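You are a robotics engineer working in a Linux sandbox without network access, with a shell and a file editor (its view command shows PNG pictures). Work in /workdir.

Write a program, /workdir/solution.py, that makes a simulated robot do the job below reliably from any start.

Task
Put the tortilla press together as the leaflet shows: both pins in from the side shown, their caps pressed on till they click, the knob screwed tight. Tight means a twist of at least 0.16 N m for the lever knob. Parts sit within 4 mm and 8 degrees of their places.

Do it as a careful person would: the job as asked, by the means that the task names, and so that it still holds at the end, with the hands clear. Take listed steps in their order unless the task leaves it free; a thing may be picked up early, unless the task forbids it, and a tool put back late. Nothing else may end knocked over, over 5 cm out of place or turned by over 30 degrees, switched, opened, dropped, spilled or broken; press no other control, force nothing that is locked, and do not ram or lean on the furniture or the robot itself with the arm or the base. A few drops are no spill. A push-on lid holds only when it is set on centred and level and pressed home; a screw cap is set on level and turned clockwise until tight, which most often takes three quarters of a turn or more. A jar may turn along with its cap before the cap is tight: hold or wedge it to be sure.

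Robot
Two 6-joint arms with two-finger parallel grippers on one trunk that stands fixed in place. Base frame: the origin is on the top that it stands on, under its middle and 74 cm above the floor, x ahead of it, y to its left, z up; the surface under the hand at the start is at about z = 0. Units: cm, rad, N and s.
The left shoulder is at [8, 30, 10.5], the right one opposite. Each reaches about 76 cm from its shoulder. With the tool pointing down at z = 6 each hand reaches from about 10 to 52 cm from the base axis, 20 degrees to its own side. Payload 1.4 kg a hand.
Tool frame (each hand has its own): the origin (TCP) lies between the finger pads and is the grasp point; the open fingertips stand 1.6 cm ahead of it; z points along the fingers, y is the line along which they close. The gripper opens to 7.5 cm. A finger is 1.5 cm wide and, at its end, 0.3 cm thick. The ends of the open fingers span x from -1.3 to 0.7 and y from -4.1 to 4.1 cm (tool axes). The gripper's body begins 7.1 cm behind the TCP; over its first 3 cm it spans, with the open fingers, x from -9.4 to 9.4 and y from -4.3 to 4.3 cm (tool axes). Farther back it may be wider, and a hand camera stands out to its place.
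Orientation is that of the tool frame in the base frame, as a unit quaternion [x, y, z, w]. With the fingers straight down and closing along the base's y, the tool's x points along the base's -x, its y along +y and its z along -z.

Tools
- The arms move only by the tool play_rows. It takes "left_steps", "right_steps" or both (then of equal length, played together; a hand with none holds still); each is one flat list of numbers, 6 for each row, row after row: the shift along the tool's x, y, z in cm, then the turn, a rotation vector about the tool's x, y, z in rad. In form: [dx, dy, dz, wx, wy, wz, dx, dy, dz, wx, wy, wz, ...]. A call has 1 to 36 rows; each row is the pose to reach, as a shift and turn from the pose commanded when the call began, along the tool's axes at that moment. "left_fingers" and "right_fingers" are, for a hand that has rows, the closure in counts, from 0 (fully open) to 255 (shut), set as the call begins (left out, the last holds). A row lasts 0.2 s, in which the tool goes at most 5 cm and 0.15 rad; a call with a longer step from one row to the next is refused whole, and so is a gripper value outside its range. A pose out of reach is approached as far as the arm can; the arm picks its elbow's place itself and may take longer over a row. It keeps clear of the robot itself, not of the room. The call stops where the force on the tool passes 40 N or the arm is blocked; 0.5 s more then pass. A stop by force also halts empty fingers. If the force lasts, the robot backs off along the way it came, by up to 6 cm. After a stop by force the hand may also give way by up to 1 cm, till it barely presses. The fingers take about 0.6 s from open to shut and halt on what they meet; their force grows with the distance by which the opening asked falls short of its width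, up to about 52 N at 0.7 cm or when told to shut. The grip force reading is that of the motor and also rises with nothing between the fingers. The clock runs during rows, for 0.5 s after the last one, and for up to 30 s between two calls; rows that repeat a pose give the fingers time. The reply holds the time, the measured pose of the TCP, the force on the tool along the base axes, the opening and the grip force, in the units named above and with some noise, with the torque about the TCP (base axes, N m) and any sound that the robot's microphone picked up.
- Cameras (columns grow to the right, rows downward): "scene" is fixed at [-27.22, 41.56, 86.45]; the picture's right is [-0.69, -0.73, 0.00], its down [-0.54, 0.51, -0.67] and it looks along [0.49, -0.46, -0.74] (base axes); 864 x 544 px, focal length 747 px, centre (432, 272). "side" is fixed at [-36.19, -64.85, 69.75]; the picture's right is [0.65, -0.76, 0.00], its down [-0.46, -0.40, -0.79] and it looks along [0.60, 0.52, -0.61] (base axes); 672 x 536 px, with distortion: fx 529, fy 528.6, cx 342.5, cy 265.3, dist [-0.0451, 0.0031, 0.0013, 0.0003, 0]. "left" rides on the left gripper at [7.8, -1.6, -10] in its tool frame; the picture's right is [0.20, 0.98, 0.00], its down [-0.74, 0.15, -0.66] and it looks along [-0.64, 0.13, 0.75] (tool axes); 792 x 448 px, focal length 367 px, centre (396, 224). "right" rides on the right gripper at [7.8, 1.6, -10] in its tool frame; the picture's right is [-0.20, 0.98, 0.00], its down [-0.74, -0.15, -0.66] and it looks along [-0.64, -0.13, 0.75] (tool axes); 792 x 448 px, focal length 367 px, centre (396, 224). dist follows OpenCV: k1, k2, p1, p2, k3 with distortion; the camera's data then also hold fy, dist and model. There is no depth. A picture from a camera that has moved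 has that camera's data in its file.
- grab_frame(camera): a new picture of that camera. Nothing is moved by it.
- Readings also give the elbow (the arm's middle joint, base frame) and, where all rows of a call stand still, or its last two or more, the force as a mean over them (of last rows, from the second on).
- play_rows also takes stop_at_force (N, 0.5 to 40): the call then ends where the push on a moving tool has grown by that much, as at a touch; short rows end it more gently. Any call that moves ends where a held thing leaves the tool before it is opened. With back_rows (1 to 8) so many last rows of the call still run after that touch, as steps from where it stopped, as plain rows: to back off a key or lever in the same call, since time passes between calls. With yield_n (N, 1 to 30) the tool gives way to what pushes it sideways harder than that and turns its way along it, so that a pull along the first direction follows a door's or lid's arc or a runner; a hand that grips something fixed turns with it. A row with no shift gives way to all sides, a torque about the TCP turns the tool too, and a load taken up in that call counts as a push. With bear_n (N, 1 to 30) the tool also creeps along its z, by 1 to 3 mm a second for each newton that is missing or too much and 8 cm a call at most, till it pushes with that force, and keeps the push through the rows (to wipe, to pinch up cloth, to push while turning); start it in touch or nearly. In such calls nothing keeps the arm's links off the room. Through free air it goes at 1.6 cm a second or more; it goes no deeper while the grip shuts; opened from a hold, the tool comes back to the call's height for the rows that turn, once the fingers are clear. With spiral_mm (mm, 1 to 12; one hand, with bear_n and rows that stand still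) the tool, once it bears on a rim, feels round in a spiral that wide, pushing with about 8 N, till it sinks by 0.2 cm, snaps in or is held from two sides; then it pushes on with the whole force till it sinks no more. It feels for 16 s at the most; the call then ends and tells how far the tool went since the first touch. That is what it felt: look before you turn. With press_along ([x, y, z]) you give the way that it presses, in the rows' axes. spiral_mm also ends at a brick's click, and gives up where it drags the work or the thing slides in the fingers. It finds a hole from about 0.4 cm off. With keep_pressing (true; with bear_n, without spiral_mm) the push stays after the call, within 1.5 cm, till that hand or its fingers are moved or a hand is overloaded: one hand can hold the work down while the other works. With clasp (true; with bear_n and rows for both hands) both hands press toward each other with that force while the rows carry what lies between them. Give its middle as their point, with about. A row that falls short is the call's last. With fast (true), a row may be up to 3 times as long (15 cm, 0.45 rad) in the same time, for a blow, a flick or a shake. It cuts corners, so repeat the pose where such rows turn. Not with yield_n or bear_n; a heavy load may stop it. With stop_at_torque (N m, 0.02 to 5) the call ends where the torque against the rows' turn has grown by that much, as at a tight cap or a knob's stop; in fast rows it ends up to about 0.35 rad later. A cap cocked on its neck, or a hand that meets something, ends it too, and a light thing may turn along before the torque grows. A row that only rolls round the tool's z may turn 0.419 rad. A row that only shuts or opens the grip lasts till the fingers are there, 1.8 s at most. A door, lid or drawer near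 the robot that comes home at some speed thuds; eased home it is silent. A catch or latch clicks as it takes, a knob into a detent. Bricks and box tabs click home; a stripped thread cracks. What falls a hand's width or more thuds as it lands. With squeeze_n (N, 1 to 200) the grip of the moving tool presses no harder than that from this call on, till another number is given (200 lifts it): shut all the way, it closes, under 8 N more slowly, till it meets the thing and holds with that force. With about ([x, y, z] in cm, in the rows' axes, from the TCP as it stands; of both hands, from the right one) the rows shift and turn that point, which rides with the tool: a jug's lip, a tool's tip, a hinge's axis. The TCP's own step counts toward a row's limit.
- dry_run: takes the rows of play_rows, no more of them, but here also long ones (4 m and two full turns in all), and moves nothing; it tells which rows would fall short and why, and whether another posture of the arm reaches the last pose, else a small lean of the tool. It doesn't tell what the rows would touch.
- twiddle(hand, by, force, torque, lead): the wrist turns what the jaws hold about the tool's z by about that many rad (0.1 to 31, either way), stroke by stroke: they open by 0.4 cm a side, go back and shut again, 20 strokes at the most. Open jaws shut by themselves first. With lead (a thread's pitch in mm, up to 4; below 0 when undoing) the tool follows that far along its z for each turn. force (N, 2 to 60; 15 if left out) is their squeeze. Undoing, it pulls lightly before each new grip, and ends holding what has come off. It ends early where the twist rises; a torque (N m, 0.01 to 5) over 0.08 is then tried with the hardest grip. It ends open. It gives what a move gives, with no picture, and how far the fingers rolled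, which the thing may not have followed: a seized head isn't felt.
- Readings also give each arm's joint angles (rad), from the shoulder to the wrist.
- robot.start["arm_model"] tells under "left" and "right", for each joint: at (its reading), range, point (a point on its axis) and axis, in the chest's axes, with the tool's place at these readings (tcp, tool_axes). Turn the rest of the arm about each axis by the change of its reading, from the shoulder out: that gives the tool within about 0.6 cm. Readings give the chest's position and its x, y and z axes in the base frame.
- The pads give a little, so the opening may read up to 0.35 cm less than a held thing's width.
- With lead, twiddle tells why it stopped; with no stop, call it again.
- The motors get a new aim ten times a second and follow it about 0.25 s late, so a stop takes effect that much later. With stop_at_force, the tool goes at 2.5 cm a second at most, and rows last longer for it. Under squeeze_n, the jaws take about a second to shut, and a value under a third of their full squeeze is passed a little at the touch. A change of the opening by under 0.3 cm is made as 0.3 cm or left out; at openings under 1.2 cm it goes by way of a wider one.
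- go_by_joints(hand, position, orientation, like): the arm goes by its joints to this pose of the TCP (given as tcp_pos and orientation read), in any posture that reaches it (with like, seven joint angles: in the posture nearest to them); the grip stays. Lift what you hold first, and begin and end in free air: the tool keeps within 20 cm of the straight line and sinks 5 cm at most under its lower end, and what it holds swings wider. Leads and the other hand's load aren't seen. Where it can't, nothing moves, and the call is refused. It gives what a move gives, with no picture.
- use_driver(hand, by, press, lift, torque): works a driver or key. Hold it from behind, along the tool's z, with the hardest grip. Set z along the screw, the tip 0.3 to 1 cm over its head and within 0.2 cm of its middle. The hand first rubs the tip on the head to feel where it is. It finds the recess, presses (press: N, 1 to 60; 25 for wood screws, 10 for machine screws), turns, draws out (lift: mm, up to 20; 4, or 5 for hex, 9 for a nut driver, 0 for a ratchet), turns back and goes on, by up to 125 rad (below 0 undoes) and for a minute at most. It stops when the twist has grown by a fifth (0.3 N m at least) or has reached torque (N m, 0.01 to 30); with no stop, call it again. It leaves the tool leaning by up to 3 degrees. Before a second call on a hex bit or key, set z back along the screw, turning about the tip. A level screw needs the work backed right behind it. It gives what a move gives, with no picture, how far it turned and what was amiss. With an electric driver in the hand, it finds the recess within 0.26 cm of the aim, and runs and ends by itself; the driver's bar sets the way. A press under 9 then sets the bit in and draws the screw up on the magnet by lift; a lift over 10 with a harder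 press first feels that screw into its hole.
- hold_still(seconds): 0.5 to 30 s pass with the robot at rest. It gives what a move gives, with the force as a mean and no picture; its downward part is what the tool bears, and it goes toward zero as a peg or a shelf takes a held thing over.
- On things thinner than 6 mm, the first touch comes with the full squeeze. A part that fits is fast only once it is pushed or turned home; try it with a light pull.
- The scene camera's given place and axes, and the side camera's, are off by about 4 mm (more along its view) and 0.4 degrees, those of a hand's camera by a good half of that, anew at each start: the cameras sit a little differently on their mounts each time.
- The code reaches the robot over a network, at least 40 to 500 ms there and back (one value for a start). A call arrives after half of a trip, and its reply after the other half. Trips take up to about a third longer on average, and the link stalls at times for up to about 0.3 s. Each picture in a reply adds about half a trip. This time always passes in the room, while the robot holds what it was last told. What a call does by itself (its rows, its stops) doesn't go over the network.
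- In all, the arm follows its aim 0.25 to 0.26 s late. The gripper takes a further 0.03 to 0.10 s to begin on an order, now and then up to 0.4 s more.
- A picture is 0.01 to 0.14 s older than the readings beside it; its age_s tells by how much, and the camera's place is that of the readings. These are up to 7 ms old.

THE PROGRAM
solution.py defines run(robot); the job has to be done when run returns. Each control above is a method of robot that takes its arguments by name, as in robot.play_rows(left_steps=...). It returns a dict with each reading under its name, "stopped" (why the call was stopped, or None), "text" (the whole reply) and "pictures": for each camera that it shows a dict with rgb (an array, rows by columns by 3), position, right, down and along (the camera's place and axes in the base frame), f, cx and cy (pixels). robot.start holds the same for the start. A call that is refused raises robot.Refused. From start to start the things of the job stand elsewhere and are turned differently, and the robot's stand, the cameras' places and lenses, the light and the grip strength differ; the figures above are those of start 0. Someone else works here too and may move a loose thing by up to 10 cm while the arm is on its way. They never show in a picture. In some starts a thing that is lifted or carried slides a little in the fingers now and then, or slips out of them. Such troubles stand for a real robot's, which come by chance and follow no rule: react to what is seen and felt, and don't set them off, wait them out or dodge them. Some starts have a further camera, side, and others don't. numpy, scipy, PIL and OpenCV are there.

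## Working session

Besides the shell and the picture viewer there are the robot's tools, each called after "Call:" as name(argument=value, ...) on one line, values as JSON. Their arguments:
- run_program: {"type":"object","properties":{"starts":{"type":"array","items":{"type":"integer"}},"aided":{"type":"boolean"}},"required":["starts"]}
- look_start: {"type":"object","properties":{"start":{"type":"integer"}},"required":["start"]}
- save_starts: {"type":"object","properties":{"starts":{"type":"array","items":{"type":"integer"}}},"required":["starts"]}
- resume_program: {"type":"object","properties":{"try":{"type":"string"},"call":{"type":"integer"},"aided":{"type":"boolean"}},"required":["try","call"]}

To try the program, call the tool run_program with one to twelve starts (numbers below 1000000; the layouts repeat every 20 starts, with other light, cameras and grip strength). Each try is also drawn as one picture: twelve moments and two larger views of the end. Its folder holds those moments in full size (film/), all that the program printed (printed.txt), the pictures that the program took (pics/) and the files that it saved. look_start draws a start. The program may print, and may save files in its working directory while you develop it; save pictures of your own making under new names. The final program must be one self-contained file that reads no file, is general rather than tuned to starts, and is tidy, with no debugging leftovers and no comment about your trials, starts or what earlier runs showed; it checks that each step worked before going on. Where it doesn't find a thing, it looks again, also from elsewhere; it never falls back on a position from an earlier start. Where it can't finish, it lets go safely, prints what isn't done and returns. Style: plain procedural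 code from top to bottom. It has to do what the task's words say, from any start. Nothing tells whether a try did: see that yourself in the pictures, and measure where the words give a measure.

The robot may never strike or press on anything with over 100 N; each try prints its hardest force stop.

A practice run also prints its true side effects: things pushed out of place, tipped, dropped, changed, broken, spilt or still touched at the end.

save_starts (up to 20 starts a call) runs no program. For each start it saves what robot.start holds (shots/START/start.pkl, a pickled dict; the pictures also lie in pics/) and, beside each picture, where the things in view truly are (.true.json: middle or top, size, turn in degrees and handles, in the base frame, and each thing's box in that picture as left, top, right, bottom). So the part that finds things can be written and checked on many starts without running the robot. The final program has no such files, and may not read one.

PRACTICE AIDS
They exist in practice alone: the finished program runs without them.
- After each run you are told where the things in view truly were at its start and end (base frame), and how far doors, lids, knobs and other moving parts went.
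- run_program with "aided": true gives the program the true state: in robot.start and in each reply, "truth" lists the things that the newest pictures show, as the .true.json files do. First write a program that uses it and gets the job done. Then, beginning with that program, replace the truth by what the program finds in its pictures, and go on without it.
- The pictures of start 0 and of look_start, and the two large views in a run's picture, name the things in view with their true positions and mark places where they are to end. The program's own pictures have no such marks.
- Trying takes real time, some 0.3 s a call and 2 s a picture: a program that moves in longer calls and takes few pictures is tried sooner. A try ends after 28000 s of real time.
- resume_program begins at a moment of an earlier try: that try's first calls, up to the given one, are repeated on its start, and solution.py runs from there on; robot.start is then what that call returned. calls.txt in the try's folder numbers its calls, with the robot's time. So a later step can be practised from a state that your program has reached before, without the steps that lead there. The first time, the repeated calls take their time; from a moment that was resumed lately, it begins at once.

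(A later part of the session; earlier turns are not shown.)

Call:
run_program(starts=[19,0,8,22,29,32,33,13], aided=true)

```text
start 19: the program ran to its end; ended at 172 s after 82 calls; force stops 0; side effects: none; picture: runs/012_start19/film.png
truly, at the start (base frame, cm): press base middle [37.6, -0.1, 3.9], turned -56.0 degrees; upper press plate middle [40.3, 31.5, 2.0], turned -90.0 degrees; press lever middle [34.8, -23.5, 1.9], turned -88.0 degrees; hinge pin middle [40.1, -34.8, 1.3], turned -100.0 degrees; hinge pin middle [46.1, -34.6, 1.3], turned -99.0 degrees; lever knob middle [19.9, -36.4, 2.3], turned 82.0 degrees; pin cap middle [24.2, 28.5, 1.3], turned 172.0 degrees; pin cap middle [24.2, 22.0, 1.3], turned 172.0 degrees; blue plate tray middle [36.2, 29.5, 0.8], turned -90.0 degrees; blue lever tray middle [35.4, -30.5, 0.8], turned -88.0 degrees; yellow t-shirt middle [34.8, -58.0, 3.9], its own corners (two of the hem, then the upper outer ends) [[34.1, -62.9, 0.6], [35.8, -58.4, 0.5], [42.9, -52.7, 0.5], [24.2, -59.7, 0.5]], the middle of its top edge [33.8, -53.8, 1.1], 18% lying open; pink washing basket middle [34.2, 58.0, 3.5], turned -90.0 degrees; teal t-shirt middle [33.9, 58.7, 4.0], its own corners (two of the hem, then the upper outer ends) [[34.1, 50.9, 0.5], [33.9, 57.4, 0.5], [43.0, 63.5, 0.5], [26.0, 52.9, 0.5]], the middle of its top edge [35.5, 66.0, 1.6], 18% lying open; blue washing basket middle [34.2, -58.0, 3.5], turned -90.0 degrees; orange napkin middle [58.6, 58.0, 2.0], its own corners [[50.4, 63.6, 0.5], [53.0, 50.0, 0.5], [64.2, 49.1, 2.7], [67.5, 66.1, 2.2]], 31% lying open; white linen basket middle [58.9, 58.0, 2.3], turned -90.0 degrees
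truly, at the end (base frame, cm): press base middle [27.6, -1.5, 3.9], turned -91.0 degrees; upper press plate middle [40.3, 31.5, 2.0], turned -90.0 degrees; press lever middle [34.8, -23.5, 1.9], turned -88.0 degrees; hinge pin middle [40.1, -34.8, 1.3], turned -100.0 degrees; hinge pin middle [46.1, -34.6, 1.3], turned -99.0 degrees; lever knob middle [19.9, -36.4, 2.3], turned 82.0 degrees; pin cap middle [24.2, 28.5, 1.3], turned 172.0 degrees; pin cap middle [24.2, 22.0, 1.3], turned 172.0 degrees; blue lever tray middle [35.4, -30.5, 0.8], turned -88.0 degrees; blue plate tray middle [36.2, 29.5, 0.8], turned -90.0 degrees; yellow t-shirt middle [34.8, -58.0, 3.9], its own corners (two of the hem, then the upper outer ends) [[34.1, -62.9, 0.6], [35.8, -58.4, 0.5], [42.9, -52.7, 0.5], [24.2, -59.7, 0.5]], the middle of its top edge [33.8, -53.8, 1.1], 18% lying open; blue washing basket middle [34.2, -58.0, 3.5], turned -90.0 degrees; teal t-shirt middle [33.9, 58.7, 4.0], its own corners (two of the hem, then the upper outer ends) [[34.1, 50.9, 0.5], [33.9, 57.4, 0.5], [43.0, 63.5, 0.5], [26.0, 52.9, 0.5]], the middle of its top edge [35.5, 66.0, 1.6], 18% lying open; pink washing basket middle [34.2, 58.0, 3.5], turned -90.0 degrees; orange napkin middle [58.6, 58.0, 2.0], its own corners [[50.4, 63.6, 0.5], [53.0, 50.0, 0.5], [64.2, 49.1, 2.7], [67.5, 66.1, 2.2]], 31% lying open; white linen basket middle [58.9, 58.0, 2.3], turned -90.0 degrees
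Trouble (fit the plate): the plate had moved
Trouble (fit the plate): the plate had moved
Trouble (fit the plate): the plate had moved
Trouble (fit the plate): the plate had moved
Not done: fit the plate, fit the first pin, fit the first cap, fit the lever, fit the second pin, fit the second cap, fit the knob, straighten the lever

start 0: the program ran to its end; ended at 177 s after 97 calls; force stops 0; side effects: none; picture: runs/012_start0/film.png
truly, at the start (base frame, cm): press base middle [29.6, -12.1, 3.9], turned -55.0 degrees; upper press plate middle [35.4, 24.0, 2.0], turned -144.0 degrees; press lever middle [30.3, -35.0, 1.9], turned -90.0 degrees; hinge pin middle [35.3, -46.4, 1.3], turned -101.0 degrees; hinge pin middle [41.3, -46.3, 1.3], turned -101.0 degrees; lever knob middle [15.8, -47.6, 2.3], turned 31.0 degrees; pin cap middle [19.2, 18.5, 1.3], turned 171.0 degrees; pin cap middle [19.2, 12.0, 1.3], turned 171.0 degrees; blue plate tray middle [31.2, 19.5, 0.8], turned -90.0 degrees; blue lever tray middle [30.8, -42.0, 0.8], turned -90.0 degrees; teal t-shirt middle [28.9, 48.7, 4.0], its own corners (two of the hem, then the upper outer ends) [[29.1, 40.9, 0.5], [28.9, 47.4, 0.5], [38.0, 53.5, 0.5], [21.0, 42.9, 0.5]], the middle of its top edge [30.5, 56.0, 1.6], 18% lying open; pink washing basket middle [29.2, 48.0, 3.5], turned -90.0 degrees; orange napkin middle [53.6, 48.0, 2.0], its own corners [[45.4, 53.6, 0.5], [48.0, 40.0, 0.5], [59.2, 39.1, 2.7], [62.5, 56.1, 2.2]], 31% lying open; white linen basket middle [53.9, 48.0, 2.3], turned -90.0 degrees; press leaflet middle [58.8, -10.0, 13.3], turned -90.0 degrees; yellow t-shirt middle [29.8, -68.0, 3.9], its own corners (two of the hem, then the upper outer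 ends) [[29.1, -72.9, 0.6], [30.8, -68.4, 0.5], [37.9, -62.7, 0.5], [19.2, -69.7, 0.5]], the middle of its top edge [28.8, -63.8, 1.1], 18% lying open
truly, at the end (base frame, cm): press base middle [27.3, -9.3, 3.9], turned -96.0 degrees; upper press plate middle [35.4, 24.0, 2.0], turned -144.0 degrees; press lever middle [30.3, -35.0, 1.9], turned -90.0 degrees; hinge pin middle [35.3, -46.4, 1.3], turned -101.0 degrees; hinge pin middle [41.3, -46.3, 1.3], turned -101.0 degrees; lever knob middle [15.8, -47.6, 2.3], turned 31.0 degrees; pin cap middle [19.2, 18.5, 1.3], turned 171.0 degrees; pin cap middle [19.2, 12.0, 1.3], turned 171.0 degrees; blue lever tray middle [30.8, -42.0, 0.8], turned -90.0 degrees; blue plate tray middle [31.2, 19.5, 0.8], turned -90.0 degrees; teal t-shirt middle [28.9, 48.7, 4.0], its own corners (two of the hem, then the upper outer ends) [[29.1, 40.9, 0.5], [28.9, 47.4, 0.5], [38.0, 53.5, 0.5], [21.0, 42.9, 0.5]], the middle of its top edge [30.5, 56.0, 1.6], 18% lying open; pink washing basket middle [29.2, 48.0, 3.5], turned -90.0 degrees; orange napkin middle [53.6, 48.0, 2.0], its own corners [[45.4, 53.6, 0.5], [48.0, 40.0, 0.5], [59.2, 39.1, 2.7], [62.5, 56.1, 2.2]], 31% lying open; white linen basket middle [53.9, 48.0, 2.3], turned -90.0 degrees; press leaflet middle [58.8, -10.0, 13.3], turned -90.0 degrees; yellow t-shirt middle [29.8, -68.0, 3.9], its own corners (two of the hem, then the upper outer ends) [[29.1, -72.9, 0.6], [30.8, -68.4, 0.5], [37.9, -62.7, 0.5], [19.2, -69.7, 0.5]], the middle of its top edge [28.8, -63.8, 1.1], 18% lying open
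Trouble (fit the plate): the plate had moved
Trouble (fit the plate): the plate had moved
Trouble (fit the plate): the plate had moved
Trouble (fit the plate): the plate had moved
Not done: fit the plate, fit the first pin, fit the first cap, fit the lever, fit the second pin, fit the second cap, fit the knob, straighten the lever

start 8: the program ran to its end; ended at 189 s after 89 calls; force stops 0; side effects: none; picture: runs/012_start8/film.png
truly, at the start (base frame, cm): press base middle [22.0, -7.3, 3.9], turned -114.0 degrees; upper press plate middle [44.0, 28.4, 2.0], turned -9.0 degrees; press lever middle [35.1, -29.4, 1.9], turned -90.0 degrees; hinge pin middle [40.0, -40.9, 1.3], turned -102.0 degrees; hinge pin middle [46.0, -40.9, 1.3], turned -102.0 degrees; lever knob middle [20.2, -47.3, 2.3], turned -85.0 degrees; pin cap middle [24.2, 23.5, 1.3], turned 171.0 degrees; pin cap middle [24.2, 17.0, 1.3], turned 171.0 degrees; blue plate tray middle [36.2, 24.5, 0.8], turned -90.0 degrees; blue lever tray middle [35.5, -36.4, 0.8], turned -90.0 degrees; teal t-shirt middle [33.9, 53.7, 4.0], its own corners (two of the hem, then the upper outer ends) [[34.1, 45.9, 0.5], [33.9, 52.4, 0.5], [43.0, 58.5, 0.5], [26.0, 47.9, 0.5]], the middle of its top edge [35.5, 61.0, 1.6], 18% lying open; pink washing basket middle [34.2, 53.0, 3.5], turned -90.0 degrees; orange napkin middle [58.6, 53.0, 2.0], its own corners [[50.4, 58.6, 0.5], [53.0, 45.0, 0.5], [64.2, 44.1, 2.7], [67.5, 61.1, 2.2]], 31% lying open; white linen basket middle [58.9, 53.0, 2.3], turned -90.0 degrees; press leaflet middle [63.9, -6.3, 13.3], turned -90.0 degrees; yellow t-shirt middle [34.8, -63.0, 3.9], its own corners (two of the hem, then the upper outer ends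) [[34.1, -67.9, 0.6], [35.8, -63.4, 0.5], [42.9, -57.7, 0.5], [24.2, -64.7, 0.5]], the middle of its top edge [33.8, -58.8, 1.1], 18% lying open
truly, at the end (base frame, cm): press base middle [27.7, -4.2, 3.9], turned -94.0 degrees; upper press plate middle [44.0, 28.4, 2.0], turned -9.0 degrees; press lever middle [35.1, -29.4, 1.9], turned -90.0 degrees; hinge pin middle [40.0, -40.9, 1.3], turned -102.0 degrees; hinge pin middle [46.0, -40.9, 1.3], turned -102.0 degrees; lever knob middle [20.2, -47.3, 2.3], turned -85.0 degrees; pin cap middle [24.2, 23.5, 1.3], turned 171.0 degrees; pin cap middle [24.2, 17.0, 1.3], turned 171.0 degrees; blue plate tray middle [36.2, 24.5, 0.8], turned -90.0 degrees; blue lever tray middle [35.5, -36.4, 0.8], turned -90.0 degrees; yellow t-shirt middle [34.8, -63.0, 3.9], its own corners (two of the hem, then the upper outer ends) [[34.1, -67.9, 0.6], [35.8, -63.4, 0.5], [42.9, -57.7, 0.5], [24.2, -64.7, 0.5]], the middle of its top edge [33.8, -58.8, 1.1], 18% lying open; blue washing basket middle [34.2, -63.0, 3.5], turned -90.0 degrees; teal t-shirt middle [33.9, 53.7, 4.0], its own corners (two of the hem, then the upper outer ends) [[34.1, 45.9, 0.5], [33.9, 52.4, 0.5], [43.0, 58.5, 0.5], [26.0, 47.9, 0.5]], the middle of its top edge [35.5, 61.0, 1.6], 18% lying open; pink washing basket middle [34.2, 53.0, 3.5], turned -90.0 degrees; orange napkin middle [58.6, 53.0, 2.0], its own corners [[50.4, 58.6, 0.5], [53.0, 45.0, 0.5], [64.2, 44.1, 2.7], [67.5, 61.1, 2.2]], 31% lying open; white linen basket middle [58.9, 53.0, 2.3], turned -90.0 degrees
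Trouble (fit the plate): the plate had moved
Trouble (fit the plate): the plate had moved
Trouble (fit the plate): the plate had moved
Trouble (fit the plate): the plate had moved
Not done: fit the plate, fit the first pin, fit the first cap, fit the lever, fit the second pin, fit the second cap, fit the knob, straighten the lever

start 22: the program ran to its end; ended at 139 s after 80 calls; force stops 0; side effects: none; picture: runs/012_start22/film.png
truly, at the start (base frame, cm): press base middle [24.9, 1.1, 3.9], turned -76.0 degrees; upper press plate middle [38.1, 29.5, 2.0], turned -138.0 degrees; press lever middle [34.8, -24.0, 1.9], turned -88.0 degrees; hinge pin middle [40.2, -35.3, 1.3], turned -100.0 degrees; hinge pin middle [46.2, -35.1, 1.3], turned -100.0 degrees; lever knob middle [21.7, -42.8, 2.3], turned 47.0 degrees; pin cap middle [22.7, 28.2, 1.3], turned 175.0 degrees; pin cap middle [23.1, 21.7, 1.3], turned 175.0 degrees; blue plate tray middle [34.6, 29.9, 0.8], turned -87.0 degrees; blue lever tray middle [35.5, -31.0, 0.8], turned -88.0 degrees; yellow t-shirt middle [34.8, -58.0, 3.9], its own corners (two of the hem, then the upper outer ends) [[34.1, -62.9, 0.6], [35.8, -58.4, 0.5], [42.9, -52.7, 0.5], [24.2, -59.7, 0.5]], the middle of its top edge [33.8, -53.8, 1.1], 18% lying open; pink washing basket middle [34.2, 58.0, 3.5], turned -90.0 degrees; teal t-shirt middle [33.9, 58.7, 4.0], its own corners (two of the hem, then the upper outer ends) [[34.1, 50.9, 0.5], [33.9, 57.4, 0.5], [43.0, 63.5, 0.5], [26.0, 52.9, 0.5]], the middle of its top edge [35.5, 66.0, 1.6], 18% lying open; blue washing basket middle [34.2, -58.0, 3.5], turned -90.0 degrees; orange napkin middle [58.6, 58.0, 2.0], its own corners [[50.4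, 63.6, 0.5], [53.0, 50.0, 0.5], [64.2, 49.1, 2.7], [67.5, 66.1, 2.2]], 31% lying open; white linen basket middle [58.9, 58.0, 2.3], turned -90.0 degrees
truly, at the end (base frame, cm): press base middle [26.5, 0.9, 3.9], turned -90.0 degrees; upper press plate middle [38.1, 29.5, 2.0], turned -138.0 degrees; press lever middle [34.8, -24.0, 1.9], turned -88.0 degrees; hinge pin middle [40.2, -35.3, 1.3], turned -100.0 degrees; hinge pin middle [46.2, -35.1, 1.3], turned -100.0 degrees; lever knob middle [21.7, -42.8, 2.3], turned 47.0 degrees; pin cap middle [22.7, 28.2, 1.3], turned 175.0 degrees; pin cap middle [23.1, 21.7, 1.3], turned 175.0 degrees; blue plate tray middle [34.6, 29.9, 0.8], turned -87.0 degrees; blue lever tray middle [35.5, -31.0, 0.8], turned -88.0 degrees; yellow t-shirt middle [34.8, -58.0, 3.9], its own corners (two of the hem, then the upper outer ends) [[34.1, -62.9, 0.6], [35.8, -58.4, 0.5], [42.9, -52.7, 0.5], [24.2, -59.7, 0.5]], the middle of its top edge [33.8, -53.8, 1.1], 18% lying open; blue washing basket middle [34.2, -58.0, 3.5], turned -90.0 degrees; teal t-shirt middle [33.9, 58.7, 4.0], its own corners (two of the hem, then the upper outer ends) [[34.1, 50.9, 0.5], [33.9, 57.4, 0.5], [43.0, 63.5, 0.5], [26.0, 52.9, 0.5]], the middle of its top edge [35.5, 66.0, 1.6], 18% lying open; pink washing basket middle [34.2, 58.0, 3.5], turned -90.0 degrees; orange napkin middle [58.6, 58.0, 2.0], its own corners [[50.4, 63.6, 0.5], [53.0, 50.0, 0.5], [64.2, 49.1, 2.7], [67.5, 66.1, 2.2]], 31% lying open; white linen basket middle [58.9, 58.0, 2.3], turned -90.0 degrees
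Trouble (fit the plate): the plate had moved
Trouble (fit the plate): the plate had moved
Trouble (fit the plate): the plate had moved
Trouble (fit the plate): the plate had moved
Not done: fit the plate, fit the first pin, fit the first cap, fit the lever, fit the second pin, fit the second cap, fit the knob, straighten the lever

start 29: the program ran to its end; ended at 297 s after 149 calls; force stops 0; side effects: none; picture: runs/012_start29/film.png
truly, at the start (base frame, cm): press base middle [41.1, -5.2, 3.9], turned -19.0 degrees; upper press plate middle [41.1, 21.1, 2.0], turned 109.0 degrees; press lever middle [34.3, -28.6, 1.9], turned -93.0 degrees; hinge pin middle [38.7, -40.3, 1.3], turned -105.0 degrees; hinge pin middle [44.7, -40.6, 1.3], turned -105.0 degrees; lever knob middle [20.7, -41.7, 2.3], turned -42.0 degrees; pin cap middle [24.2, 23.5, 1.3], turned 172.0 degrees; pin cap middle [24.2, 17.0, 1.3], turned 172.0 degrees; blue plate tray middle [36.2, 24.5, 0.8], turned -90.0 degrees; blue lever tray middle [34.4, -35.6, 0.8], turned -93.0 degrees; teal t-shirt middle [33.9, 53.7, 4.0], its own corners (two of the hem, then the upper outer ends) [[34.1, 45.9, 0.5], [33.9, 52.4, 0.5], [43.0, 58.5, 0.5], [26.0, 47.9, 0.5]], the middle of its top edge [35.5, 61.0, 1.6], 18% lying open; pink washing basket middle [34.2, 53.0, 3.5], turned -90.0 degrees; orange napkin middle [58.6, 53.0, 2.0], its own corners [[50.4, 58.6, 0.5], [53.0, 45.0, 0.5], [64.2, 44.1, 2.7], [67.5, 61.1, 2.2]], 31% lying open; white linen basket middle [58.9, 53.0, 2.3], turned -90.0 degrees; press leaflet middle [63.8, -5.0, 13.3], turned -90.0 degrees; yellow t-shirt middle [34.8, -63.0, 3.9], its own corners (two of the hem, then the upper outer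 ends) [[34.1, -67.9, 0.6], [35.8, -63.4, 0.5], [42.9, -57.7, 0.5], [24.2, -64.7, 0.5]], the middle of its top edge [33.8, -58.8, 1.1], 18% lying open
truly, at the end (base frame, cm): press base middle [27.7, -3.6, 3.9], turned -94.0 degrees; upper press plate middle [39.7, 24.3, 2.0], turned -164.0 degrees; press lever middle [34.3, -28.6, 1.9], turned -93.0 degrees; hinge pin middle [38.7, -40.3, 1.3], turned -105.0 degrees; hinge pin middle [44.7, -40.6, 1.3], turned -105.0 degrees; lever knob middle [20.7, -41.7, 2.3], turned -42.0 degrees; pin cap middle [24.2, 23.5, 1.3], turned 172.0 degrees; pin cap middle [24.2, 17.0, 1.3], turned 172.0 degrees; blue lever tray middle [34.4, -35.6, 0.8], turned -93.0 degrees; blue plate tray middle [36.2, 24.5, 0.8], turned -90.0 degrees; teal t-shirt middle [33.9, 53.7, 4.0], its own corners (two of the hem, then the upper outer ends) [[34.1, 45.9, 0.5], [33.9, 52.4, 0.5], [43.0, 58.5, 0.5], [26.0, 47.9, 0.5]], the middle of its top edge [35.5, 61.0, 1.6], 18% lying open; pink washing basket middle [34.2, 53.0, 3.5], turned -90.0 degrees; yellow t-shirt middle [34.8, -63.0, 3.9], its own corners (two of the hem, then the upper outer ends) [[34.1, -67.9, 0.6], [35.8, -63.4, 0.5], [42.9, -57.7, 0.5], [24.2, -64.7, 0.5]], the middle of its top edge [33.8, -58.8, 1.1], 18% lying open; blue washing basket middle [34.2, -63.0, 3.5], turned -90.0 degrees; orange napkin middle [58.6, 53.0, 2.0], its own corners [[50.4, 58.6, 0.5], [53.0, 45.0, 0.5], [64.2, 44.1, 2.7], [67.5, 61.1, 2.2]], 31% lying open; white linen basket middle [58.9, 53.0, 2.3], turned -90.0 degrees
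Trouble (set the base out): the base did not come to its place
Trouble (fit the plate): the plate had moved
Trouble (fit the plate): the plate had moved
Trouble (fit the plate): the plate had moved
Trouble (fit the plate): the plate had moved
Not done: fit the plate, fit the first pin, fit the first cap, fit the lever, fit the second pin, fit the second cap, fit the knob, straighten the lever

start 32: the program ran to its end; ended at 175 s after 98 calls; force stops 0; side effects: none; picture: runs/012_start32/film.png
truly, at the start (base frame, cm): press base middle [33.6, 9.3, 3.9], turned -113.0 degrees; upper press plate middle [40.4, 42.8, 2.0], turned 111.0 degrees; press lever middle [34.3, -14.2, 1.9], turned -95.0 degrees; hinge pin middle [38.3, -26.0, 1.3], turned -107.0 degrees; hinge pin middle [44.2, -26.5, 1.3], turned -107.0 degrees; lever knob middle [19.2, -28.3, 2.3], turned -132.0 degrees; pin cap middle [24.2, 38.5, 1.3], turned 171.0 degrees; pin cap middle [24.2, 32.0, 1.3], turned 171.0 degrees; blue plate tray middle [36.2, 39.5, 0.8], turned -90.0 degrees; blue lever tray middle [34.2, -21.2, 0.8], turned -95.0 degrees; yellow t-shirt middle [34.8, -48.0, 3.9], its own corners (two of the hem, then the upper outer ends) [[34.1, -52.9, 0.6], [35.8, -48.4, 0.5], [42.9, -42.7, 0.5], [24.2, -49.7, 0.5]], the middle of its top edge [33.8, -43.8, 1.1], 18% lying open; blue washing basket middle [34.2, -48.0, 3.5], turned -90.0 degrees; green dish towel middle [58.8, -48.4, 2.2], its own corners [[67.5, -41.9, 0.5], [50.7, -39.2, 0.5], [50.3, -53.8, 0.5], [67.5, -56.2, 0.5]], 25% lying open; grey linen basket middle [58.9, -48.0, 2.3], turned -90.0 degrees; press leaflet middle [63.8, 10.0, 13.3], turned -90.0 degrees; pink washing basket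 middle [34.2, 68.0, 3.5], turned -90.0 degrees
truly, at the end (base frame, cm): press base middle [27.5, 7.8, 3.9], turned -85.0 degrees; upper press plate middle [38.1, 43.5, 2.0], turned -132.0 degrees; press lever middle [34.3, -14.2, 1.9], turned -95.0 degrees; hinge pin middle [38.3, -26.0, 1.3], turned -107.0 degrees; hinge pin middle [44.2, -26.5, 1.3], turned -107.0 degrees; lever knob middle [19.2, -28.3, 2.3], turned -132.0 degrees; pin cap middle [24.2, 38.5, 1.3], turned 171.0 degrees; pin cap middle [24.2, 32.0, 1.3], turned 171.0 degrees; blue lever tray middle [34.2, -21.2, 0.8], turned -95.0 degrees; blue plate tray middle [36.2, 39.5, 0.8], turned -90.0 degrees; yellow t-shirt middle [34.8, -48.0, 3.9], its own corners (two of the hem, then the upper outer ends) [[34.1, -52.9, 0.6], [35.8, -48.4, 0.5], [42.9, -42.7, 0.5], [24.2, -49.7, 0.5]], the middle of its top edge [33.8, -43.8, 1.1], 18% lying open; blue washing basket middle [34.2, -48.0, 3.5], turned -90.0 degrees; green dish towel middle [58.8, -48.4, 2.2], its own corners [[67.5, -41.9, 0.5], [50.7, -39.2, 0.5], [50.3, -53.8, 0.5], [67.5, -56.2, 0.5]], 25% lying open; grey linen basket middle [58.9, -48.0, 2.3], turned -90.0 degrees; teal t-shirt middle [33.9, 68.7, 4.0], its own corners (two of the hem, then the upper outer ends) [[34.1, 60.9, 0.5], [33.9, 67.4, 0.5], [43.0, 73.5, 0.5], [26.0, 62.9, 0.5]], the middle of its top edge [35.5, 76.0, 1.6], 18% lying open; pink washing basket middle [34.2, 68.0, 3.5], turned -90.0 degrees
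Trouble (fit the plate): the plate had moved
Trouble (fit the plate): the plate had moved
Trouble (fit the plate): the plate had moved
Trouble (fit the plate): the plate had moved
Not done: fit the plate, fit the first pin, fit the first cap, fit the lever, fit the second pin, fit the second cap, fit the knob, straighten the lever

start 33: the program ran to its end; ended at 173 s after 86 calls; force stops 0; side effects: none; picture: runs/012_start33/film.png
truly, at the start (base frame, cm): press base middle [25.2, -10.3, 3.9], turned -59.0 degrees; upper press plate middle [36.1, 16.1, 2.0], turned -80.0 degrees; press lever middle [30.4, -32.8, 1.9], turned -89.0 degrees; hinge pin middle [35.5, -44.2, 1.3], turned -101.0 degrees; hinge pin middle [41.5, -44.1, 1.3], turned -101.0 degrees; lever knob middle [21.6, -46.6, 2.3], turned -41.0 degrees; pin cap middle [19.2, 18.5, 1.3], turned 172.0 degrees; pin cap middle [19.2, 12.0, 1.3], turned 172.0 degrees; yellow t-shirt middle [29.8, -68.0, 3.9], its own corners (two of the hem, then the upper outer ends) [[29.1, -72.9, 0.6], [30.8, -68.4, 0.5], [37.9, -62.7, 0.5], [19.2, -69.7, 0.5]], the middle of its top edge [28.8, -63.8, 1.1], 18% lying open; blue washing basket middle [29.2, -68.0, 3.5], turned -90.0 degrees; blue plate tray middle [31.2, 19.5, 0.8], turned -90.0 degrees; teal t-shirt middle [28.9, 48.7, 4.0], its own corners (two of the hem, then the upper outer ends) [[29.1, 40.9, 0.5], [28.9, 47.4, 0.5], [38.0, 53.5, 0.5], [21.0, 42.9, 0.5]], the middle of its top edge [30.5, 56.0, 1.6], 18% lying open; pink washing basket middle [29.2, 48.0, 3.5], turned -90.0 degrees; orange napkin middle [53.6, 48.0, 2.0], its own corners [[45.4, 53.6, 0.5], [48.0, 40.0, 0.5], [59.2, 39.1, 2.7], [62.5, 56.1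, 2.2]], 31% lying open; white linen basket middle [53.9, 48.0, 2.3], turned -90.0 degrees; blue lever tray middle [31.0, -39.8, 0.8], turned -89.0 degrees
truly, at the end (base frame, cm): press base middle [25.4, -7.1, 3.9], turned -88.0 degrees; upper press plate middle [36.1, 16.1, 2.0], turned -80.0 degrees; press lever middle [30.4, -32.8, 1.9], turned -89.0 degrees; hinge pin middle [35.5, -44.2, 1.3], turned -101.0 degrees; hinge pin middle [41.5, -44.1, 1.3], turned -101.0 degrees; lever knob middle [21.6, -46.6, 2.3], turned -41.0 degrees; pin cap middle [19.2, 18.5, 1.3], turned 172.0 degrees; pin cap middle [19.2, 12.0, 1.3], turned 172.0 degrees; blue lever tray middle [31.0, -39.8, 0.8], turned -89.0 degrees; blue plate tray middle [31.2, 19.5, 0.8], turned -90.0 degrees; teal t-shirt middle [28.9, 48.7, 4.0], its own corners (two of the hem, then the upper outer ends) [[29.1, 40.9, 0.5], [28.9, 47.4, 0.5], [38.0, 53.5, 0.5], [21.0, 42.9, 0.5]], the middle of its top edge [30.5, 56.0, 1.6], 18% lying open; pink washing basket middle [29.2, 48.0, 3.5], turned -90.0 degrees; orange napkin middle [53.6, 48.0, 2.0], its own corners [[45.4, 53.6, 0.5], [48.0, 40.0, 0.5], [59.2, 39.1, 2.7], [62.5, 56.1, 2.2]], 31% lying open; white linen basket middle [53.9, 48.0, 2.3], turned -90.0 degrees; press leaflet middle [58.8, -10.0, 13.3], turned -90.0 degrees; yellow t-shirt middle [29.8, -68.0, 3.9], its own corners (two of the hem, then the upper outer ends) [[29.1, -72.9, 0.6], [30.8, -68.4, 0.5], [37.9, -62.7, 0.5], [19.2, -69.7, 0.5]], the middle of its top edge [28.8, -63.8, 1.1], 18% lying open
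Trouble (fit the plate): the plate had moved
Trouble (fit the plate): the plate had moved
Trouble (fit the plate): the plate had moved
Trouble (fit the plate): the plate had moved
Not done: fit the plate, fit the first pin, fit the first cap, fit the lever, fit the second pin, fit the second cap, fit the knob, straighten the lever

start 13: the program ran to its end; ended at 232 s after 108 calls; force stops 0; side effects: none; picture: runs/012_start13/film.png
truly, at the start (base frame, cm): press base middle [25.2, -10.3, 3.9], turned -59.0 degrees; upper press plate middle [36.1, 16.1, 2.0], turned -80.0 degrees; press lever middle [30.4, -32.8, 1.9], turned -89.0 degrees; hinge pin middle [35.5, -44.2, 1.3], turned -101.0 degrees; hinge pin middle [41.5, -44.1, 1.3], turned -101.0 degrees; lever knob middle [21.6, -46.6, 2.3], turned -41.0 degrees; pin cap middle [19.2, 18.5, 1.3], turned 172.0 degrees; pin cap middle [19.2, 12.0, 1.3], turned 172.0 degrees; yellow t-shirt middle [29.8, -68.0, 3.9], its own corners (two of the hem, then the upper outer ends) [[29.1, -72.9, 0.6], [30.8, -68.4, 0.5], [37.9, -62.7, 0.5], [19.2, -69.7, 0.5]], the middle of its top edge [28.8, -63.8, 1.1], 18% lying open; blue washing basket middle [29.2, -68.0, 3.5], turned -90.0 degrees; blue plate tray middle [31.2, 19.5, 0.8], turned -90.0 degrees; teal t-shirt middle [28.9, 48.7, 4.0], its own corners (two of the hem, then the upper outer ends) [[29.1, 40.9, 0.5], [28.9, 47.4, 0.5], [38.0, 53.5, 0.5], [21.0, 42.9, 0.5]], the middle of its top edge [30.5, 56.0, 1.6], 18% lying open; pink washing basket middle [29.2, 48.0, 3.5], turned -90.0 degrees; orange napkin middle [53.6, 48.0, 2.0], its own corners [[45.4, 53.6, 0.5], [48.0, 40.0, 0.5], [59.2, 39.1, 2.7], [62.5, 56.1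, 2.2]], 31% lying open; white linen basket middle [53.9, 48.0, 2.3], turned -90.0 degrees; blue lever tray middle [31.0, -39.8, 0.8], turned -89.0 degrees
truly, at the end (base frame, cm): press base middle [25.9, -4.8, 3.9], turned -87.0 degrees; upper press plate middle [36.1, 16.1, 2.0], turned -80.0 degrees; press lever middle [30.4, -32.8, 1.9], turned -89.0 degrees; hinge pin middle [35.5, -44.2, 1.3], turned -101.0 degrees; hinge pin middle [41.5, -44.1, 1.3], turned -101.0 degrees; lever knob middle [21.6, -46.6, 2.3], turned -41.0 degrees; pin cap middle [19.2, 18.5, 1.3], turned 172.0 degrees; pin cap middle [19.2, 12.0, 1.3], turned 172.0 degrees; blue lever tray middle [31.0, -39.8, 0.8], turned -89.0 degrees; blue plate tray middle [31.2, 19.5, 0.8], turned -90.0 degrees; teal t-shirt middle [28.9, 48.7, 4.0], its own corners (two of the hem, then the upper outer ends) [[29.1, 40.9, 0.5], [28.9, 47.4, 0.5], [38.0, 53.5, 0.5], [21.0, 42.9, 0.5]], the middle of its top edge [30.5, 56.0, 1.6], 18% lying open; pink washing basket middle [29.2, 48.0, 3.5], turned -90.0 degrees; orange napkin middle [53.6, 48.0, 2.0], its own corners [[45.4, 53.6, 0.5], [48.0, 40.0, 0.5], [59.2, 39.1, 2.7], [62.5, 56.1, 2.2]], 31% lying open; white linen basket middle [53.9, 48.0, 2.3], turned -90.0 degrees; press leaflet middle [58.8, -10.0, 13.3], turned -90.0 degrees; yellow t-shirt middle [29.8, -68.0, 3.9], its own corners (two of the hem, then the upper outer ends) [[29.1, -72.9, 0.6], [30.8, -68.4, 0.5], [37.9, -62.7, 0.5], [19.2, -69.7, 0.5]], the middle of its top edge [28.8, -63.8, 1.1], 18% lying open
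Trouble (set the base out): the base had moved
Trouble (fit the plate): the plate had moved
Trouble (fit the plate): the plate had moved
Trouble (fit the plate): the plate had moved
Trouble (fit the plate): the plate had moved
Not done: fit the plate, fit the first pin, fit the first cap, fit the lever, fit the second pin, fit the second cap, fit the knob, straighten the lever
```

```bash
cd /workdir; cat src/c_vision.py
```

```text
# ---------------------------------------------------------------- fitting models to pictures

def project(pic, points):
    return points[..., :2] / np.maximum(points[..., 2:], 0.1) * pic['f'] + [pic['cx'] - 0.5, pic['cy'] - 0.5]


def add_gradients(pic):
    logs = np.log(cv2.GaussianBlur(pic['rgb'].astype(np.float32), (0, 0), 0.8) + 20)
    pic['colour'] = np.dstack([logs.mean(2), 1.2 * (logs[..., 0] - logs[..., 2]), 1.2 * (logs[..., 0] - logs[..., 1])])
    pic['gx'], pic['gy'] = cv2.Scharr(pic['colour'], -1, 1, 0) / 32, cv2.Scharr(pic['colour'], -1, 0, 1) / 32
    pic['light'] = np.exp(1.5 * pic['colour'][..., 0])
    pic['grain'] = 0.012 + 2 * float(np.median(norm(pic['gx'][::3, ::3], axis=2)))
    return pic


def mask_robot(pic):
    """Mark the pixels that show the robot itself."""
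    mask, view = np.zeros(pic['rgb'].shape[:2], np.uint8), inv(pic['pose'])
    for hand in HANDS:
        own = hand == pic['camera']
        opening = max(gap(hand), WIDTH[kind(held_by(hand))] - 0.1 if held_by(hand) else 0)
        rack = list(itertools.product((-5, 0.9), (-opening / 2 - 2.5, max(opening / 2 + 2.5, 3.8)), (-5.7, -8)))
        for piece in finger_pieces(opening) + [rack]:
            corners = apply(view @ tool_pose(hand), piece)
            if corners[:, 2].min() > 1:
                rim = cv2.convexHull(project(pic, corners).round().astype(np.int32))
                cv2.fillConvexPoly(mask, rim, 1)
                cv2.polylines(mask, [rim], True, 1, 5 if own else 9)
        if not own:
            for *centre, r in body_balls(hand, true_joints(hand), opening)[6:]:
                c = apply(view, centre)
                if c[2] > 1.5 * r:
                    cv2.circle(mask, project(pic, c).round().astype(int).tolist(), int(r * pic['f'] / c[2]), 1, -1)
    pic['mask'] = mask
    pic.pop('maps', None)


def prepare(camera, raw):
    pic = dict(camera=camera, rgb=np.asarray(raw['rgb']), f=raw['f'], cx=raw['cx'], cy=raw['cy'], pose=camera_reading(raw))
    if raw.get('dist') is not None:
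        lenses = [np.array([[raw['f'], 0, raw['cx'] - 0.5], [0, fy, raw['cy'] - 0.5], [0, 0, 1]])
                  for fy in (raw.get('fy', raw['f']), raw['f'])]
        pic['rgb'] = cv2.undistort(pic['rgb'], lenses[0], np.array(raw['dist'], float), None, lenses[1])
    if camera in HANDS:
        note_joints(camera, pic['pose'] @ inv(S[camera]['camera']))
        pic['pose'] = tool_pose(camera) @ mount(camera)
    mask_robot(pic)
    return add_gradients(pic)


def snap(camera):
    pic = prepare(camera, S['robot'].grab_frame(camera=camera)['pictures'][camera])
    S['album'] = S['album'][-11:] + [pic]
    return pic


def edge_strength(gx, gy, nx, ny, grain):
    """How much the colours change across a direction rather than along it, from 0 to 1, and the raw change."""
    across, along = gx * nx + gy * ny, gy * nx - gx * ny
    across, along = [np.sqrt(np.einsum('...k,...k', g, g)) for g in (across, along)]
    return np.maximum(across - along, 0) / (across + grain), across


PAD = 100


def edge_maps(pic):
    """Blurred edge strength for eight directions, at half size and padded."""
    if 'maps' not in pic:
        layers = []
        for a in np.arange(8, dtype=np.float32) * np.float32(np.pi / 8):
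            s = edge_strength(pic['gx'], pic['gy'], np.cos(a), np.sin(a), pic['grain'])[0]
            s[pic['mask'] > 0] = 0
            s = cv2.GaussianBlur(cv2.dilate(s, np.ones((3, 3))), (0, 0), 1.5)[::2, ::2]
            s = s - 0.5 * cv2.blur(s, (15, 15))
            s[pic['mask'][::2, ::2] > 0] = 0.12
            layers.append(s)
        pic['maps'] = np.pad(np.array(layers), ((0, 0), (PAD, PAD), (PAD, PAD)), constant_values=0.12)
    return pic['maps']


def slide_template(maps, uv, normals, weights, reach):
    """The mean edge strength under a template for every shift of up to reach map cells."""
    layers = np.round(np.arctan2(normals[:, 1], normals[:, 0]) * 8 / np.pi).astype(int) % 8
    n = 2 * reach + 1
    corners = np.clip(np.round(uv / 2).astype(int) + PAD - reach, 0, [maps.shape[2] - n, maps.shape[1] - n])
    total = np.zeros((n, n), np.float32)
    for layer, (i, j), w in zip(layers.tolist(), corners.tolist(), (weights / weights.sum()).tolist()):
        total += w * maps[layer, j:j + n, i:i + n]
    return total


def edges_in_view(pic, shape, T, others=()):
    """The edge rows of a shape at pose T (camera axes) that nothing hides."""
    eye = inv(T)[:3, 3]
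    edges = outline(shape, eye)
    points = apply(T, edges[:, :3])
    uv = project(pic, points).round().astype(int)
    height, width = pic['mask'].shape
    ok = (points[:, 2] > 1) & (uv > 3).all(1) & (uv < [width - 4, height - 4]).all(1)
    ok[ok] = pic['mask'][uv[ok, 1], uv[ok, 0]] == 0
    ok[ok] = ~hidden(shape, eye, edges[ok, :3])
    for other, back in others:
        ok[ok] = ~hidden(other, back[:3, 3], apply(back, points[ok]))
    return edges[ok]


def draw_edges(pic, edges, T):
    """Edge points in camera axes and in the picture, with their normals there and their weights."""
    points = apply(T, edges[:, :3])
    uv = project(pic, points)
    along = project(pic, points + 0.01 * edges[:, 3:6] @ T[:3, :3].T) - uv
    weights = edges[:, 6] * np.clip(norm(along, axis=1) * 100 * points[:, 2] / pic['f'], 1e-3, 1)
    return points, uv, unit(along[:, ::-1] * [-1, 1]), weights


def pixel_rates(pic, points, normals, centre):
    """How far edge points move along their normals for a shift of their shape and a turn about centre."""
    g = np.column_stack([normals, -(normals * points[:, :2]).sum(1) / points[:, 2]]) * pic['f'] / points[:, 2:]
    return np.hstack([g, np.cross(points - centre, g)])


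def edge_peaks(pic, uv, normals, reach):
    """Offsets and strengths of the picture's edges along each point's normal."""
    d = np.arange(-reach, reach + 0.1, 0.5)
    nx, ny = normals[:, :1].astype(np.float32), normals[:, 1:].astype(np.float32)
    x, y = (uv[:, :1] + nx * d).astype(np.float32), (uv[:, 1:] + ny * d).astype(np.float32)
    gx, gy = [sum(cv2.remap(pic[g], x + k * ny, y - k * nx, cv2.INTER_CUBIC) for k in (-1.5, 0, 1.5)) / 3 for g in ('gx', 'gy')]
    strength, raw = edge_strength(gx, gy, nx[..., None], ny[..., None], pic['grain'])
    strength *= cv2.remap(pic['mask'], x, y, cv2.INTER_NEAREST) == 0
    raw *= cv2.remap(pic['light'], x, y, cv2.INTER_CUBIC)
    a, b, c = raw[:, :-2], raw[:, 1:-1], raw[:, 2:]
    peak = (b > a) & (b >= c)
    return d[1:-1] + peak * 0.25 * (a - c) / np.minimum(a - 2 * b + c, -1e-9), strength[:, 1:-1] * peak


def refine(pic, shape, T, prior, info, others, widths):
    """Pull a pose onto the picture's edges. Gives the pose, how well it matches, and its information."""
    score, H = 0., info
    for width in widths:
        edges = edges_in_view(pic, shape, T, others)
        if len(edges) < 12:
            return T, 0., info
        _, uv, normals, weights = draw_edges(pic, edges, T)
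        offsets, strengths = edge_peaks(pic, uv, normals, int(2.5 * width + 1))
        rows = np.arange(len(uv))
        for _ in range(5):
            points = apply(T, edges[:, :3])
            misses = offsets - ((project(pic, points) - uv) * normals).sum(1)[:, None]
            votes = strengths * np.exp(-0.5 * (misses / width) ** 2)
            best = votes.argmax(1)
            A, w = pixel_rates(pic, points, normals, T[:3, 3]), weights * votes[rows, best] / width ** 2
            H = A.T @ (A * w[:, None]) + info
            T = moved(T, np.linalg.solve(H, A.T @ (w * misses[rows, best]) + info @ diff(T, prior)))
            score = (weights * votes[rows, best]).sum() / (weights.sum() + 3)
    return T, score, H


def locate(pic, shape, prior, cov, others=(), tries=40):
    """The best fit of a shape near a prior pose: rough guesses are slid over the picture, the best refined."""
    rng, info = np.random.default_rng(0), inv(cov)
    edges = edges_in_view(pic, shape, prior, others)
    if len(edges) < 12:
        return prior, 0., info
    edges = edges[rng.permutation(len(edges))[:160]]
    points, uv, normals, weights = draw_edges(pic, edges, prior)
    middle = np.average(points, 0, weights)
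    G = pixel_rates(pic, np.array([middle, middle]), np.eye(2), prior[:3, 3])
    pixel_cov = G @ cov @ G.T
    K = cov @ G.T @ inv(pixel_cov)
    A = pixel_rates(pic, points, normals, prior[:3, 3])
    guesses = [(np.inf, prior)]
    if np.sqrt(((A @ cov) * A).sum(1).max()) > 2.5:
        reach = int(min(PAD - 1, 2 + 1.5 * np.sqrt(pixel_cov.diagonal().max())))
        shifts = 2 * np.dstack(np.meshgrid(*[np.arange(-reach, reach + 1)] * 2))
        cost = 0.003 * ((shifts @ inv(pixel_cov)) * shifts).sum(2)
        for k, d in enumerate(rng.standard_normal((tries, 6)) @ np.linalg.cholesky(cov).T):
            d = (d - K @ G @ d) * (k > 0)
            _, uv, normals, weights = draw_edges(pic, edges, moved(prior, d))
            scores = slide_template(edge_maps(pic), uv, normals, weights, reach) - cost
            best = np.unravel_index(scores.argmax(), scores.shape)
            goal = np.average(uv, 0, weights) + shifts[best]
            for _ in range(3):
                d = d + K @ (goal - np.average(project(pic, apply(moved(prior, d), edges[:, :3])), 0, weights))
            guesses.append((scores[best], moved(prior, d)))
        guesses.sort(key=lambda guess: -guess[0])

    def merit(fit):
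        return fit[1] - 0.003 * diff(prior, fit[0]) @ info @ diff(prior, fit[0])

    best = max((refine(pic, shape, T, prior, info, others, (3.5, 2.2, 1.5)) for _, T in guesses[:6]), key=merit)
    return refine(pic, shape, best[0], prior, info, others, (1.5, 1.5))


def in_the_way(pic, name=None):
    """The known things but one, each with the camera's pose in its axes."""
    return [(MODELS[kind(other)], inv(place(other)) @ pic['pose']) for other in S['things'] if other != name]


GOOD_FIT = dict(base=0.42, plate=0.42, lever=0.42, pin=0.36, cap=0.4, knob=0.36)


def match(pic, name):
    """Fit a thing in a picture near where it is believed to be: a score (0: not there) and the filter's update."""
    hand = pic['camera'] if pic['camera'] in HANDS else None

    def pose_of(x):
        return inv(tool_pose(hand, x) @ mount(hand, x) if hand else pic['pose']) @ place(name, x)

    prior, J, cov = predict(pose_of, set(slots_of(hand or 'table') + slots_of(name)))
    if hand:
        pic['pose'] = tool_pose(hand) @ mount(hand)
    else:
        cov = cov + spread(np.eye(3), 0.7, 0.4)
    loose = np.degrees(np.sqrt(np.trace(cov[3:, 3:]))) > 3
    T, score, H = locate(pic, MODELS[kind(name)], prior, cov, in_the_way(pic, name), 100 if loose else 25)
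    surprise = diff(prior, T) @ inv(cov) @ diff(prior, T)
    if parent(name) == 'table':
        score = min(score, likeness(pic, kind(name), T))
    seen = score > GOOD_FIT[kind(name)] and surprise < 45
    trace('match', pic, name, prior, T, score, surprise, seen)
    return score * seen, (pose_of, J, cov, T, inv(H))


def observe(pic, name):
    """Learn from a picture where a thing is, allowing that it may have been pushed or have slid. False if it isn't seen."""
    score, update = match(pic, name)
    before = S['P'].copy()
    doubt(name, *(((0.4, 0.08, 0.4), (1.5, 8, 0.5)) if parent(name) in HANDS else ((0.8, 0.8, 0.05), (0.5, 0.5, 6))))
    loose_score, loose_update = match(pic, name)
    if loose_score > score + 0.05:
        score, update = loose_score, loose_update
    else:
        S['P'] = before
    if score:
        correct(*update)
    trace('observe', pic, name, score, update is loose_update)
    return score > 0


def observe_fingers(pic):
    """Learn how the camera sits on its mount from the wide open fingers."""
    hand = pic['camera']

    def pose_of(x):
        return inv(mount(hand, x))

    bare = dict(pic, mask=np.zeros_like(pic['mask']))
    bare.pop('maps', None)
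    bare['mask'][int(pic['cy'] + 0.38 * pic['f']):] = 1
    prior, J, cov = predict(pose_of, ARM_SLOT[hand] + MOUNT)
    cov = cov + spread(prior[:3, :3], (0.03, 0.01, 0.06), 0.15)
    T, score, H = locate(bare, OPEN_FINGERS, prior, cov, tries=20)
    if score > 0.4:
        correct(pose_of, J, cov, T, inv(H))
        pic['pose'] = tool_pose(hand) @ mount(hand)
        mask_robot(pic)
    trace('fingers', hand, score, S['x'][ARM_SLOT[hand] + MOUNT])


# ---------------------------------------------------------------- finding things

def colours_at(pic, T, points):
    """Brightness, red over blue and red over green (logarithms) at those of a thing's points that are in view."""
    uv = project(pic, apply(T, points)).round().astype(int)
    uv = uv[(uv >= 0).all(1) & (uv < pic['mask'].shape[::-1]).all(1)]
    uv = uv[pic['mask'][uv[:, 1], uv[:, 0]] == 0]
    return pic['colour'][uv[:, 1], uv[:, 0]]


def is_red(colours):
    return (colours[..., 2] > 0.6) & (colours[..., 2] > 0.72 * colours[..., 1])


def share_in_view(pic, shape, T):
    eye = inv(T)[:3, 3]
    return len(edges_in_view(pic, shape, T)) / max(1, (~hidden(shape, eye, outline(shape, eye)[:, :3])).sum())


def likeness(pic, what, T):
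    """A bound on a fit's score: a cap is red, the knob brown and a pin grey; a pin has a head, the plate a knuckle."""
    cloud = np.array(list(itertools.product((-0.5, 0, 0.5), repeat=3))) * dict(knob=2, pin=(5, 0.2, 0.2)).get(what, 1)
    colours = colours_at(pic, T, cloud + MIDDLE[what])
    warmth = colours[:, 1]
    right = dict(cap=is_red(colours), knob=(warmth > 0.4) & ~is_red(colours), pin=np.abs(warmth - 0.25) < 0.5).get(what)
    if right is not None and right.sum() <= 0.55 * len(right):
        return 0.
    if what in TELLING_END:
        end = TELLING_END[what]
        return refine(pic, end, T, T, 1e9 * np.eye(6), (), (1.5,))[1] * min(1, 0.3 + share_in_view(pic, end, T)) + dict(pin=0.05, plate=0.2)[what]
    return 1.


def top_view(pic, corner, size, z, scale):
    """The picture laid onto the level z: its columns run along x and its rows along y, scale to the cm."""
    x, y = np.meshgrid(*[corner[k] + np.arange(int(size[k] * scale)) / scale for k in (0, 1)])
    points = apply(inv(pic['pose']), np.dstack([x, y, np.full_like(x, z)]))
    uv = project(pic, points).astype(np.float32)
    blur = np.clip(0.4 * pic['f'] / np.median(norm(points, axis=2)) / scale, 0.3, 3)
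    rgb = cv2.remap(cv2.GaussianBlur(pic['rgb'], (0, 0), blur), uv, None, cv2.INTER_LINEAR, borderMode=cv2.BORDER_REPLICATE)
    mask = cv2.remap(pic['mask'], uv, None, cv2.INTER_NEAREST, borderValue=1)
    mask[points[..., 2] < 1] = 1
    return add_gradients(dict(rgb=rgb, mask=mask))


def find_trays(pics):
    """The two dark blue trays: rectangles that are blue inside and have wood round them."""
    corner, size, scale, evidence, views = np.array([0., -75.]), (70, 150), 2, 0, 0.2
    for pic in pics:
        top = top_view(pic, corner, size, 1.2, scale)
        warmth = top['colour'][..., 1]
        views = views + (top['mask'] == 0)
        evidence = evidence + (top['mask'] == 0) * (np.clip(-warmth / 0.2, 0, 1) - np.clip((warmth - 0.45) / 0.2, 0, 1))
    x, y = np.meshgrid(*[np.arange(-25 * scale, 25 * scale + 1) / scale] * 2)
    headings, scores = np.arange(-21, 21.1, 1.5), []
    for a in headings:
        out = (np.abs(apply(turn(z=-a), np.dstack([x, y, 0 * x]))[..., :2]) - TRAY_HALF).max(2)
        kernel = np.select([out < -2, out < 0, out < 2], [0.2, 1, -0.7], 0)
        scores.append(cv2.filter2D((evidence / views).astype(np.float32), -1, kernel / np.abs(kernel).sum()))
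    scores, found = np.array(scores), []
    for _ in HANDS:
        k, j, i = np.unravel_index(scores.argmax(), scores.shape)
        if scores[k, j, i] < 0.125:
            return False
        found.append(shift(*(corner + np.array([i, j]) / scale)) @ turn(z=headings[k]))
        scores[:, max(0, j - 40 * scale):j + 40 * scale] = -1
    S['trays'] = dict(zip(HANDS, sorted(found, key=lambda T: -T[1, 3])))
    return True


SEARCH = dict(base=(5, 6), plate=(5, 6), lever=(5, 4), pin=(12, 6), cap=(16, 15), knob=(10, 360))  # scale, heading step


def lying(what, x, y, a):
    """The pose of a thing that lies with its middle over x, y."""
    return shift(x, y, floor_at((x, y)) * (what != 'base') + REST_HEIGHT[what]) @ turn(z=a) @ shift(-MIDDLE[what][0])


def sweep(pic, what, centre, half):
    """Rough places of a lying thing within half of centre: its outline is slid over a top view at every heading."""
    (scale, step), shape, eye = SEARCH[what], MODELS[what], pic['pose'][:3, 3]
    cells = np.ceil(np.array(half) / (0.25 * eye[2] + 2)).astype(int)
    cell = np.array(half) / cells
    rim = norm(shape['edges'][:, :3] - MIDDLE[what], axis=1).max() + 1.5
    corner, z = np.array(centre[:2]) - half - rim, apply(lying(what, *centre[:2], 0), MIDDLE[what])[2]
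    top = top_view(pic, corner, 2 * (np.array(half) + rim), z, scale)
    maps, reach, found = edge_maps(top), int(cell.max() * scale / 2) + 1, []
    for index in np.ndindex(*cells):
        middle = corner + rim + (2 * np.array(index) + 1) * cell
        (i0, j0), (i1, j1) = ((middle + np.outer((-1, 1), cell) - corner) * scale).astype(int)
        if top['mask'][j0:j1 + 1, i0:i1 + 1].all():
            continue
        for a in range(0, 360, step):
            T = lying(what, *middle, a)
            local_eye = apply(inv(T), eye)
            edges = outline(shape, local_eye)
            edges = edges[::len(edges) // 300 + 1]
            edges = edges[~hidden(shape, local_eye, edges[:, :3])]
            rays = apply(T, np.array([edges[:, :3], edges[:, :3] + 0.01 * edges[:, 3:6]])) - eye
            uv, ahead = (eye[:2] + rays[..., :2] * (z - eye[2]) / rays[..., 2:] - corner) * scale
            weights = edges[:, 6] * np.clip(norm(ahead - uv, axis=1) * 100 / scale, 1e-3, 1)
            scores = slide_template(maps, uv, (ahead - uv)[:, ::-1] * [-1, 1], weights, reach)
            for _ in range(2):
                j, i = np.unravel_index(scores.argmax(), scores.shape)
                found.append((scores[j, i], *(middle + (np.array([i, j]) - reach) * 2 / scale), a))
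                cv2.circle(scores, (int(i), int(j)), scale, -1, -1)
    distinct = []
    for _, x, y, a in sorted(found, reverse=True):
        if len(distinct) < 8 and all(np.hypot(x - u, y - v) > 1.5 or abs(wrap(a - b)) > 25 for u, v, b in distinct):
            distinct.append((x, y, a))
    return distinct


def red_spots(pic, centre, half):
    """The middles of red patches of a cap's size."""
    corner, scale = np.array(centre[:2]) - half, 6
    top = top_view(pic, corner, 2 * np.array(half), 1.2, scale)
    red = (is_red(top['colour']) & (top['mask'] == 0)).astype(np.uint8)
    _, _, stats, middles = cv2.connectedComponentsWithStats(cv2.morphologyEx(red, cv2.MORPH_CLOSE, np.ones((3, 3))))
    return [corner + m / scale for m, area in zip(middles[1:], stats[1:, cv2.CC_STAT_AREA] / scale ** 2) if 1 < area < 9]


def search(pic, what, centre, half):
    """Fits (score, pose) of a lying thing within half of centre, the best first."""
    if what == 'cap':
        rough = [guess for spot in red_spots(pic, centre, half)[:6] for guess in sweep(pic, what, spot, (0.6, 0.6))[:4]]
    else:
        rough = sweep(pic, what, centre, half)
    view, shape, fits = inv(pic['pose']), MODELS[what], []
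    height, tilt = (0.7, 3) if pic['camera'] in HANDS else (0.2, 0.5)
    for x, y, a in rough:
        prior = view @ lying(what, x, y, a)
        info = inv(spread(prior[:3, :3], (1, 1, height), (tilt, tilt, 8)))
        T, score, _ = refine(pic, shape, prior, prior, info, (), (5, 3.5, 2.2, 1.5) if pic['camera'] in HANDS else (2.2, 1.5, 1))
        score = min(score * min(1, 0.4 + share_in_view(pic, shape, T)), likeness(pic, what, T))
        if score > 0.2:
            ray = pic['pose'][:3, :3] @ apply(T, MIDDLE[what])
            z = apply(lying(what, x, y, a), MIDDLE[what])[2]
            x, y, _ = pic['pose'][:3, 3] + ray * (z - pic['pose'][2, 3]) / ray[2]
            fits.append((score, lying(what, x, y, heading(pic['pose'] @ T))))
    return sorted(fits, key=lambda fit: -fit[0])
```

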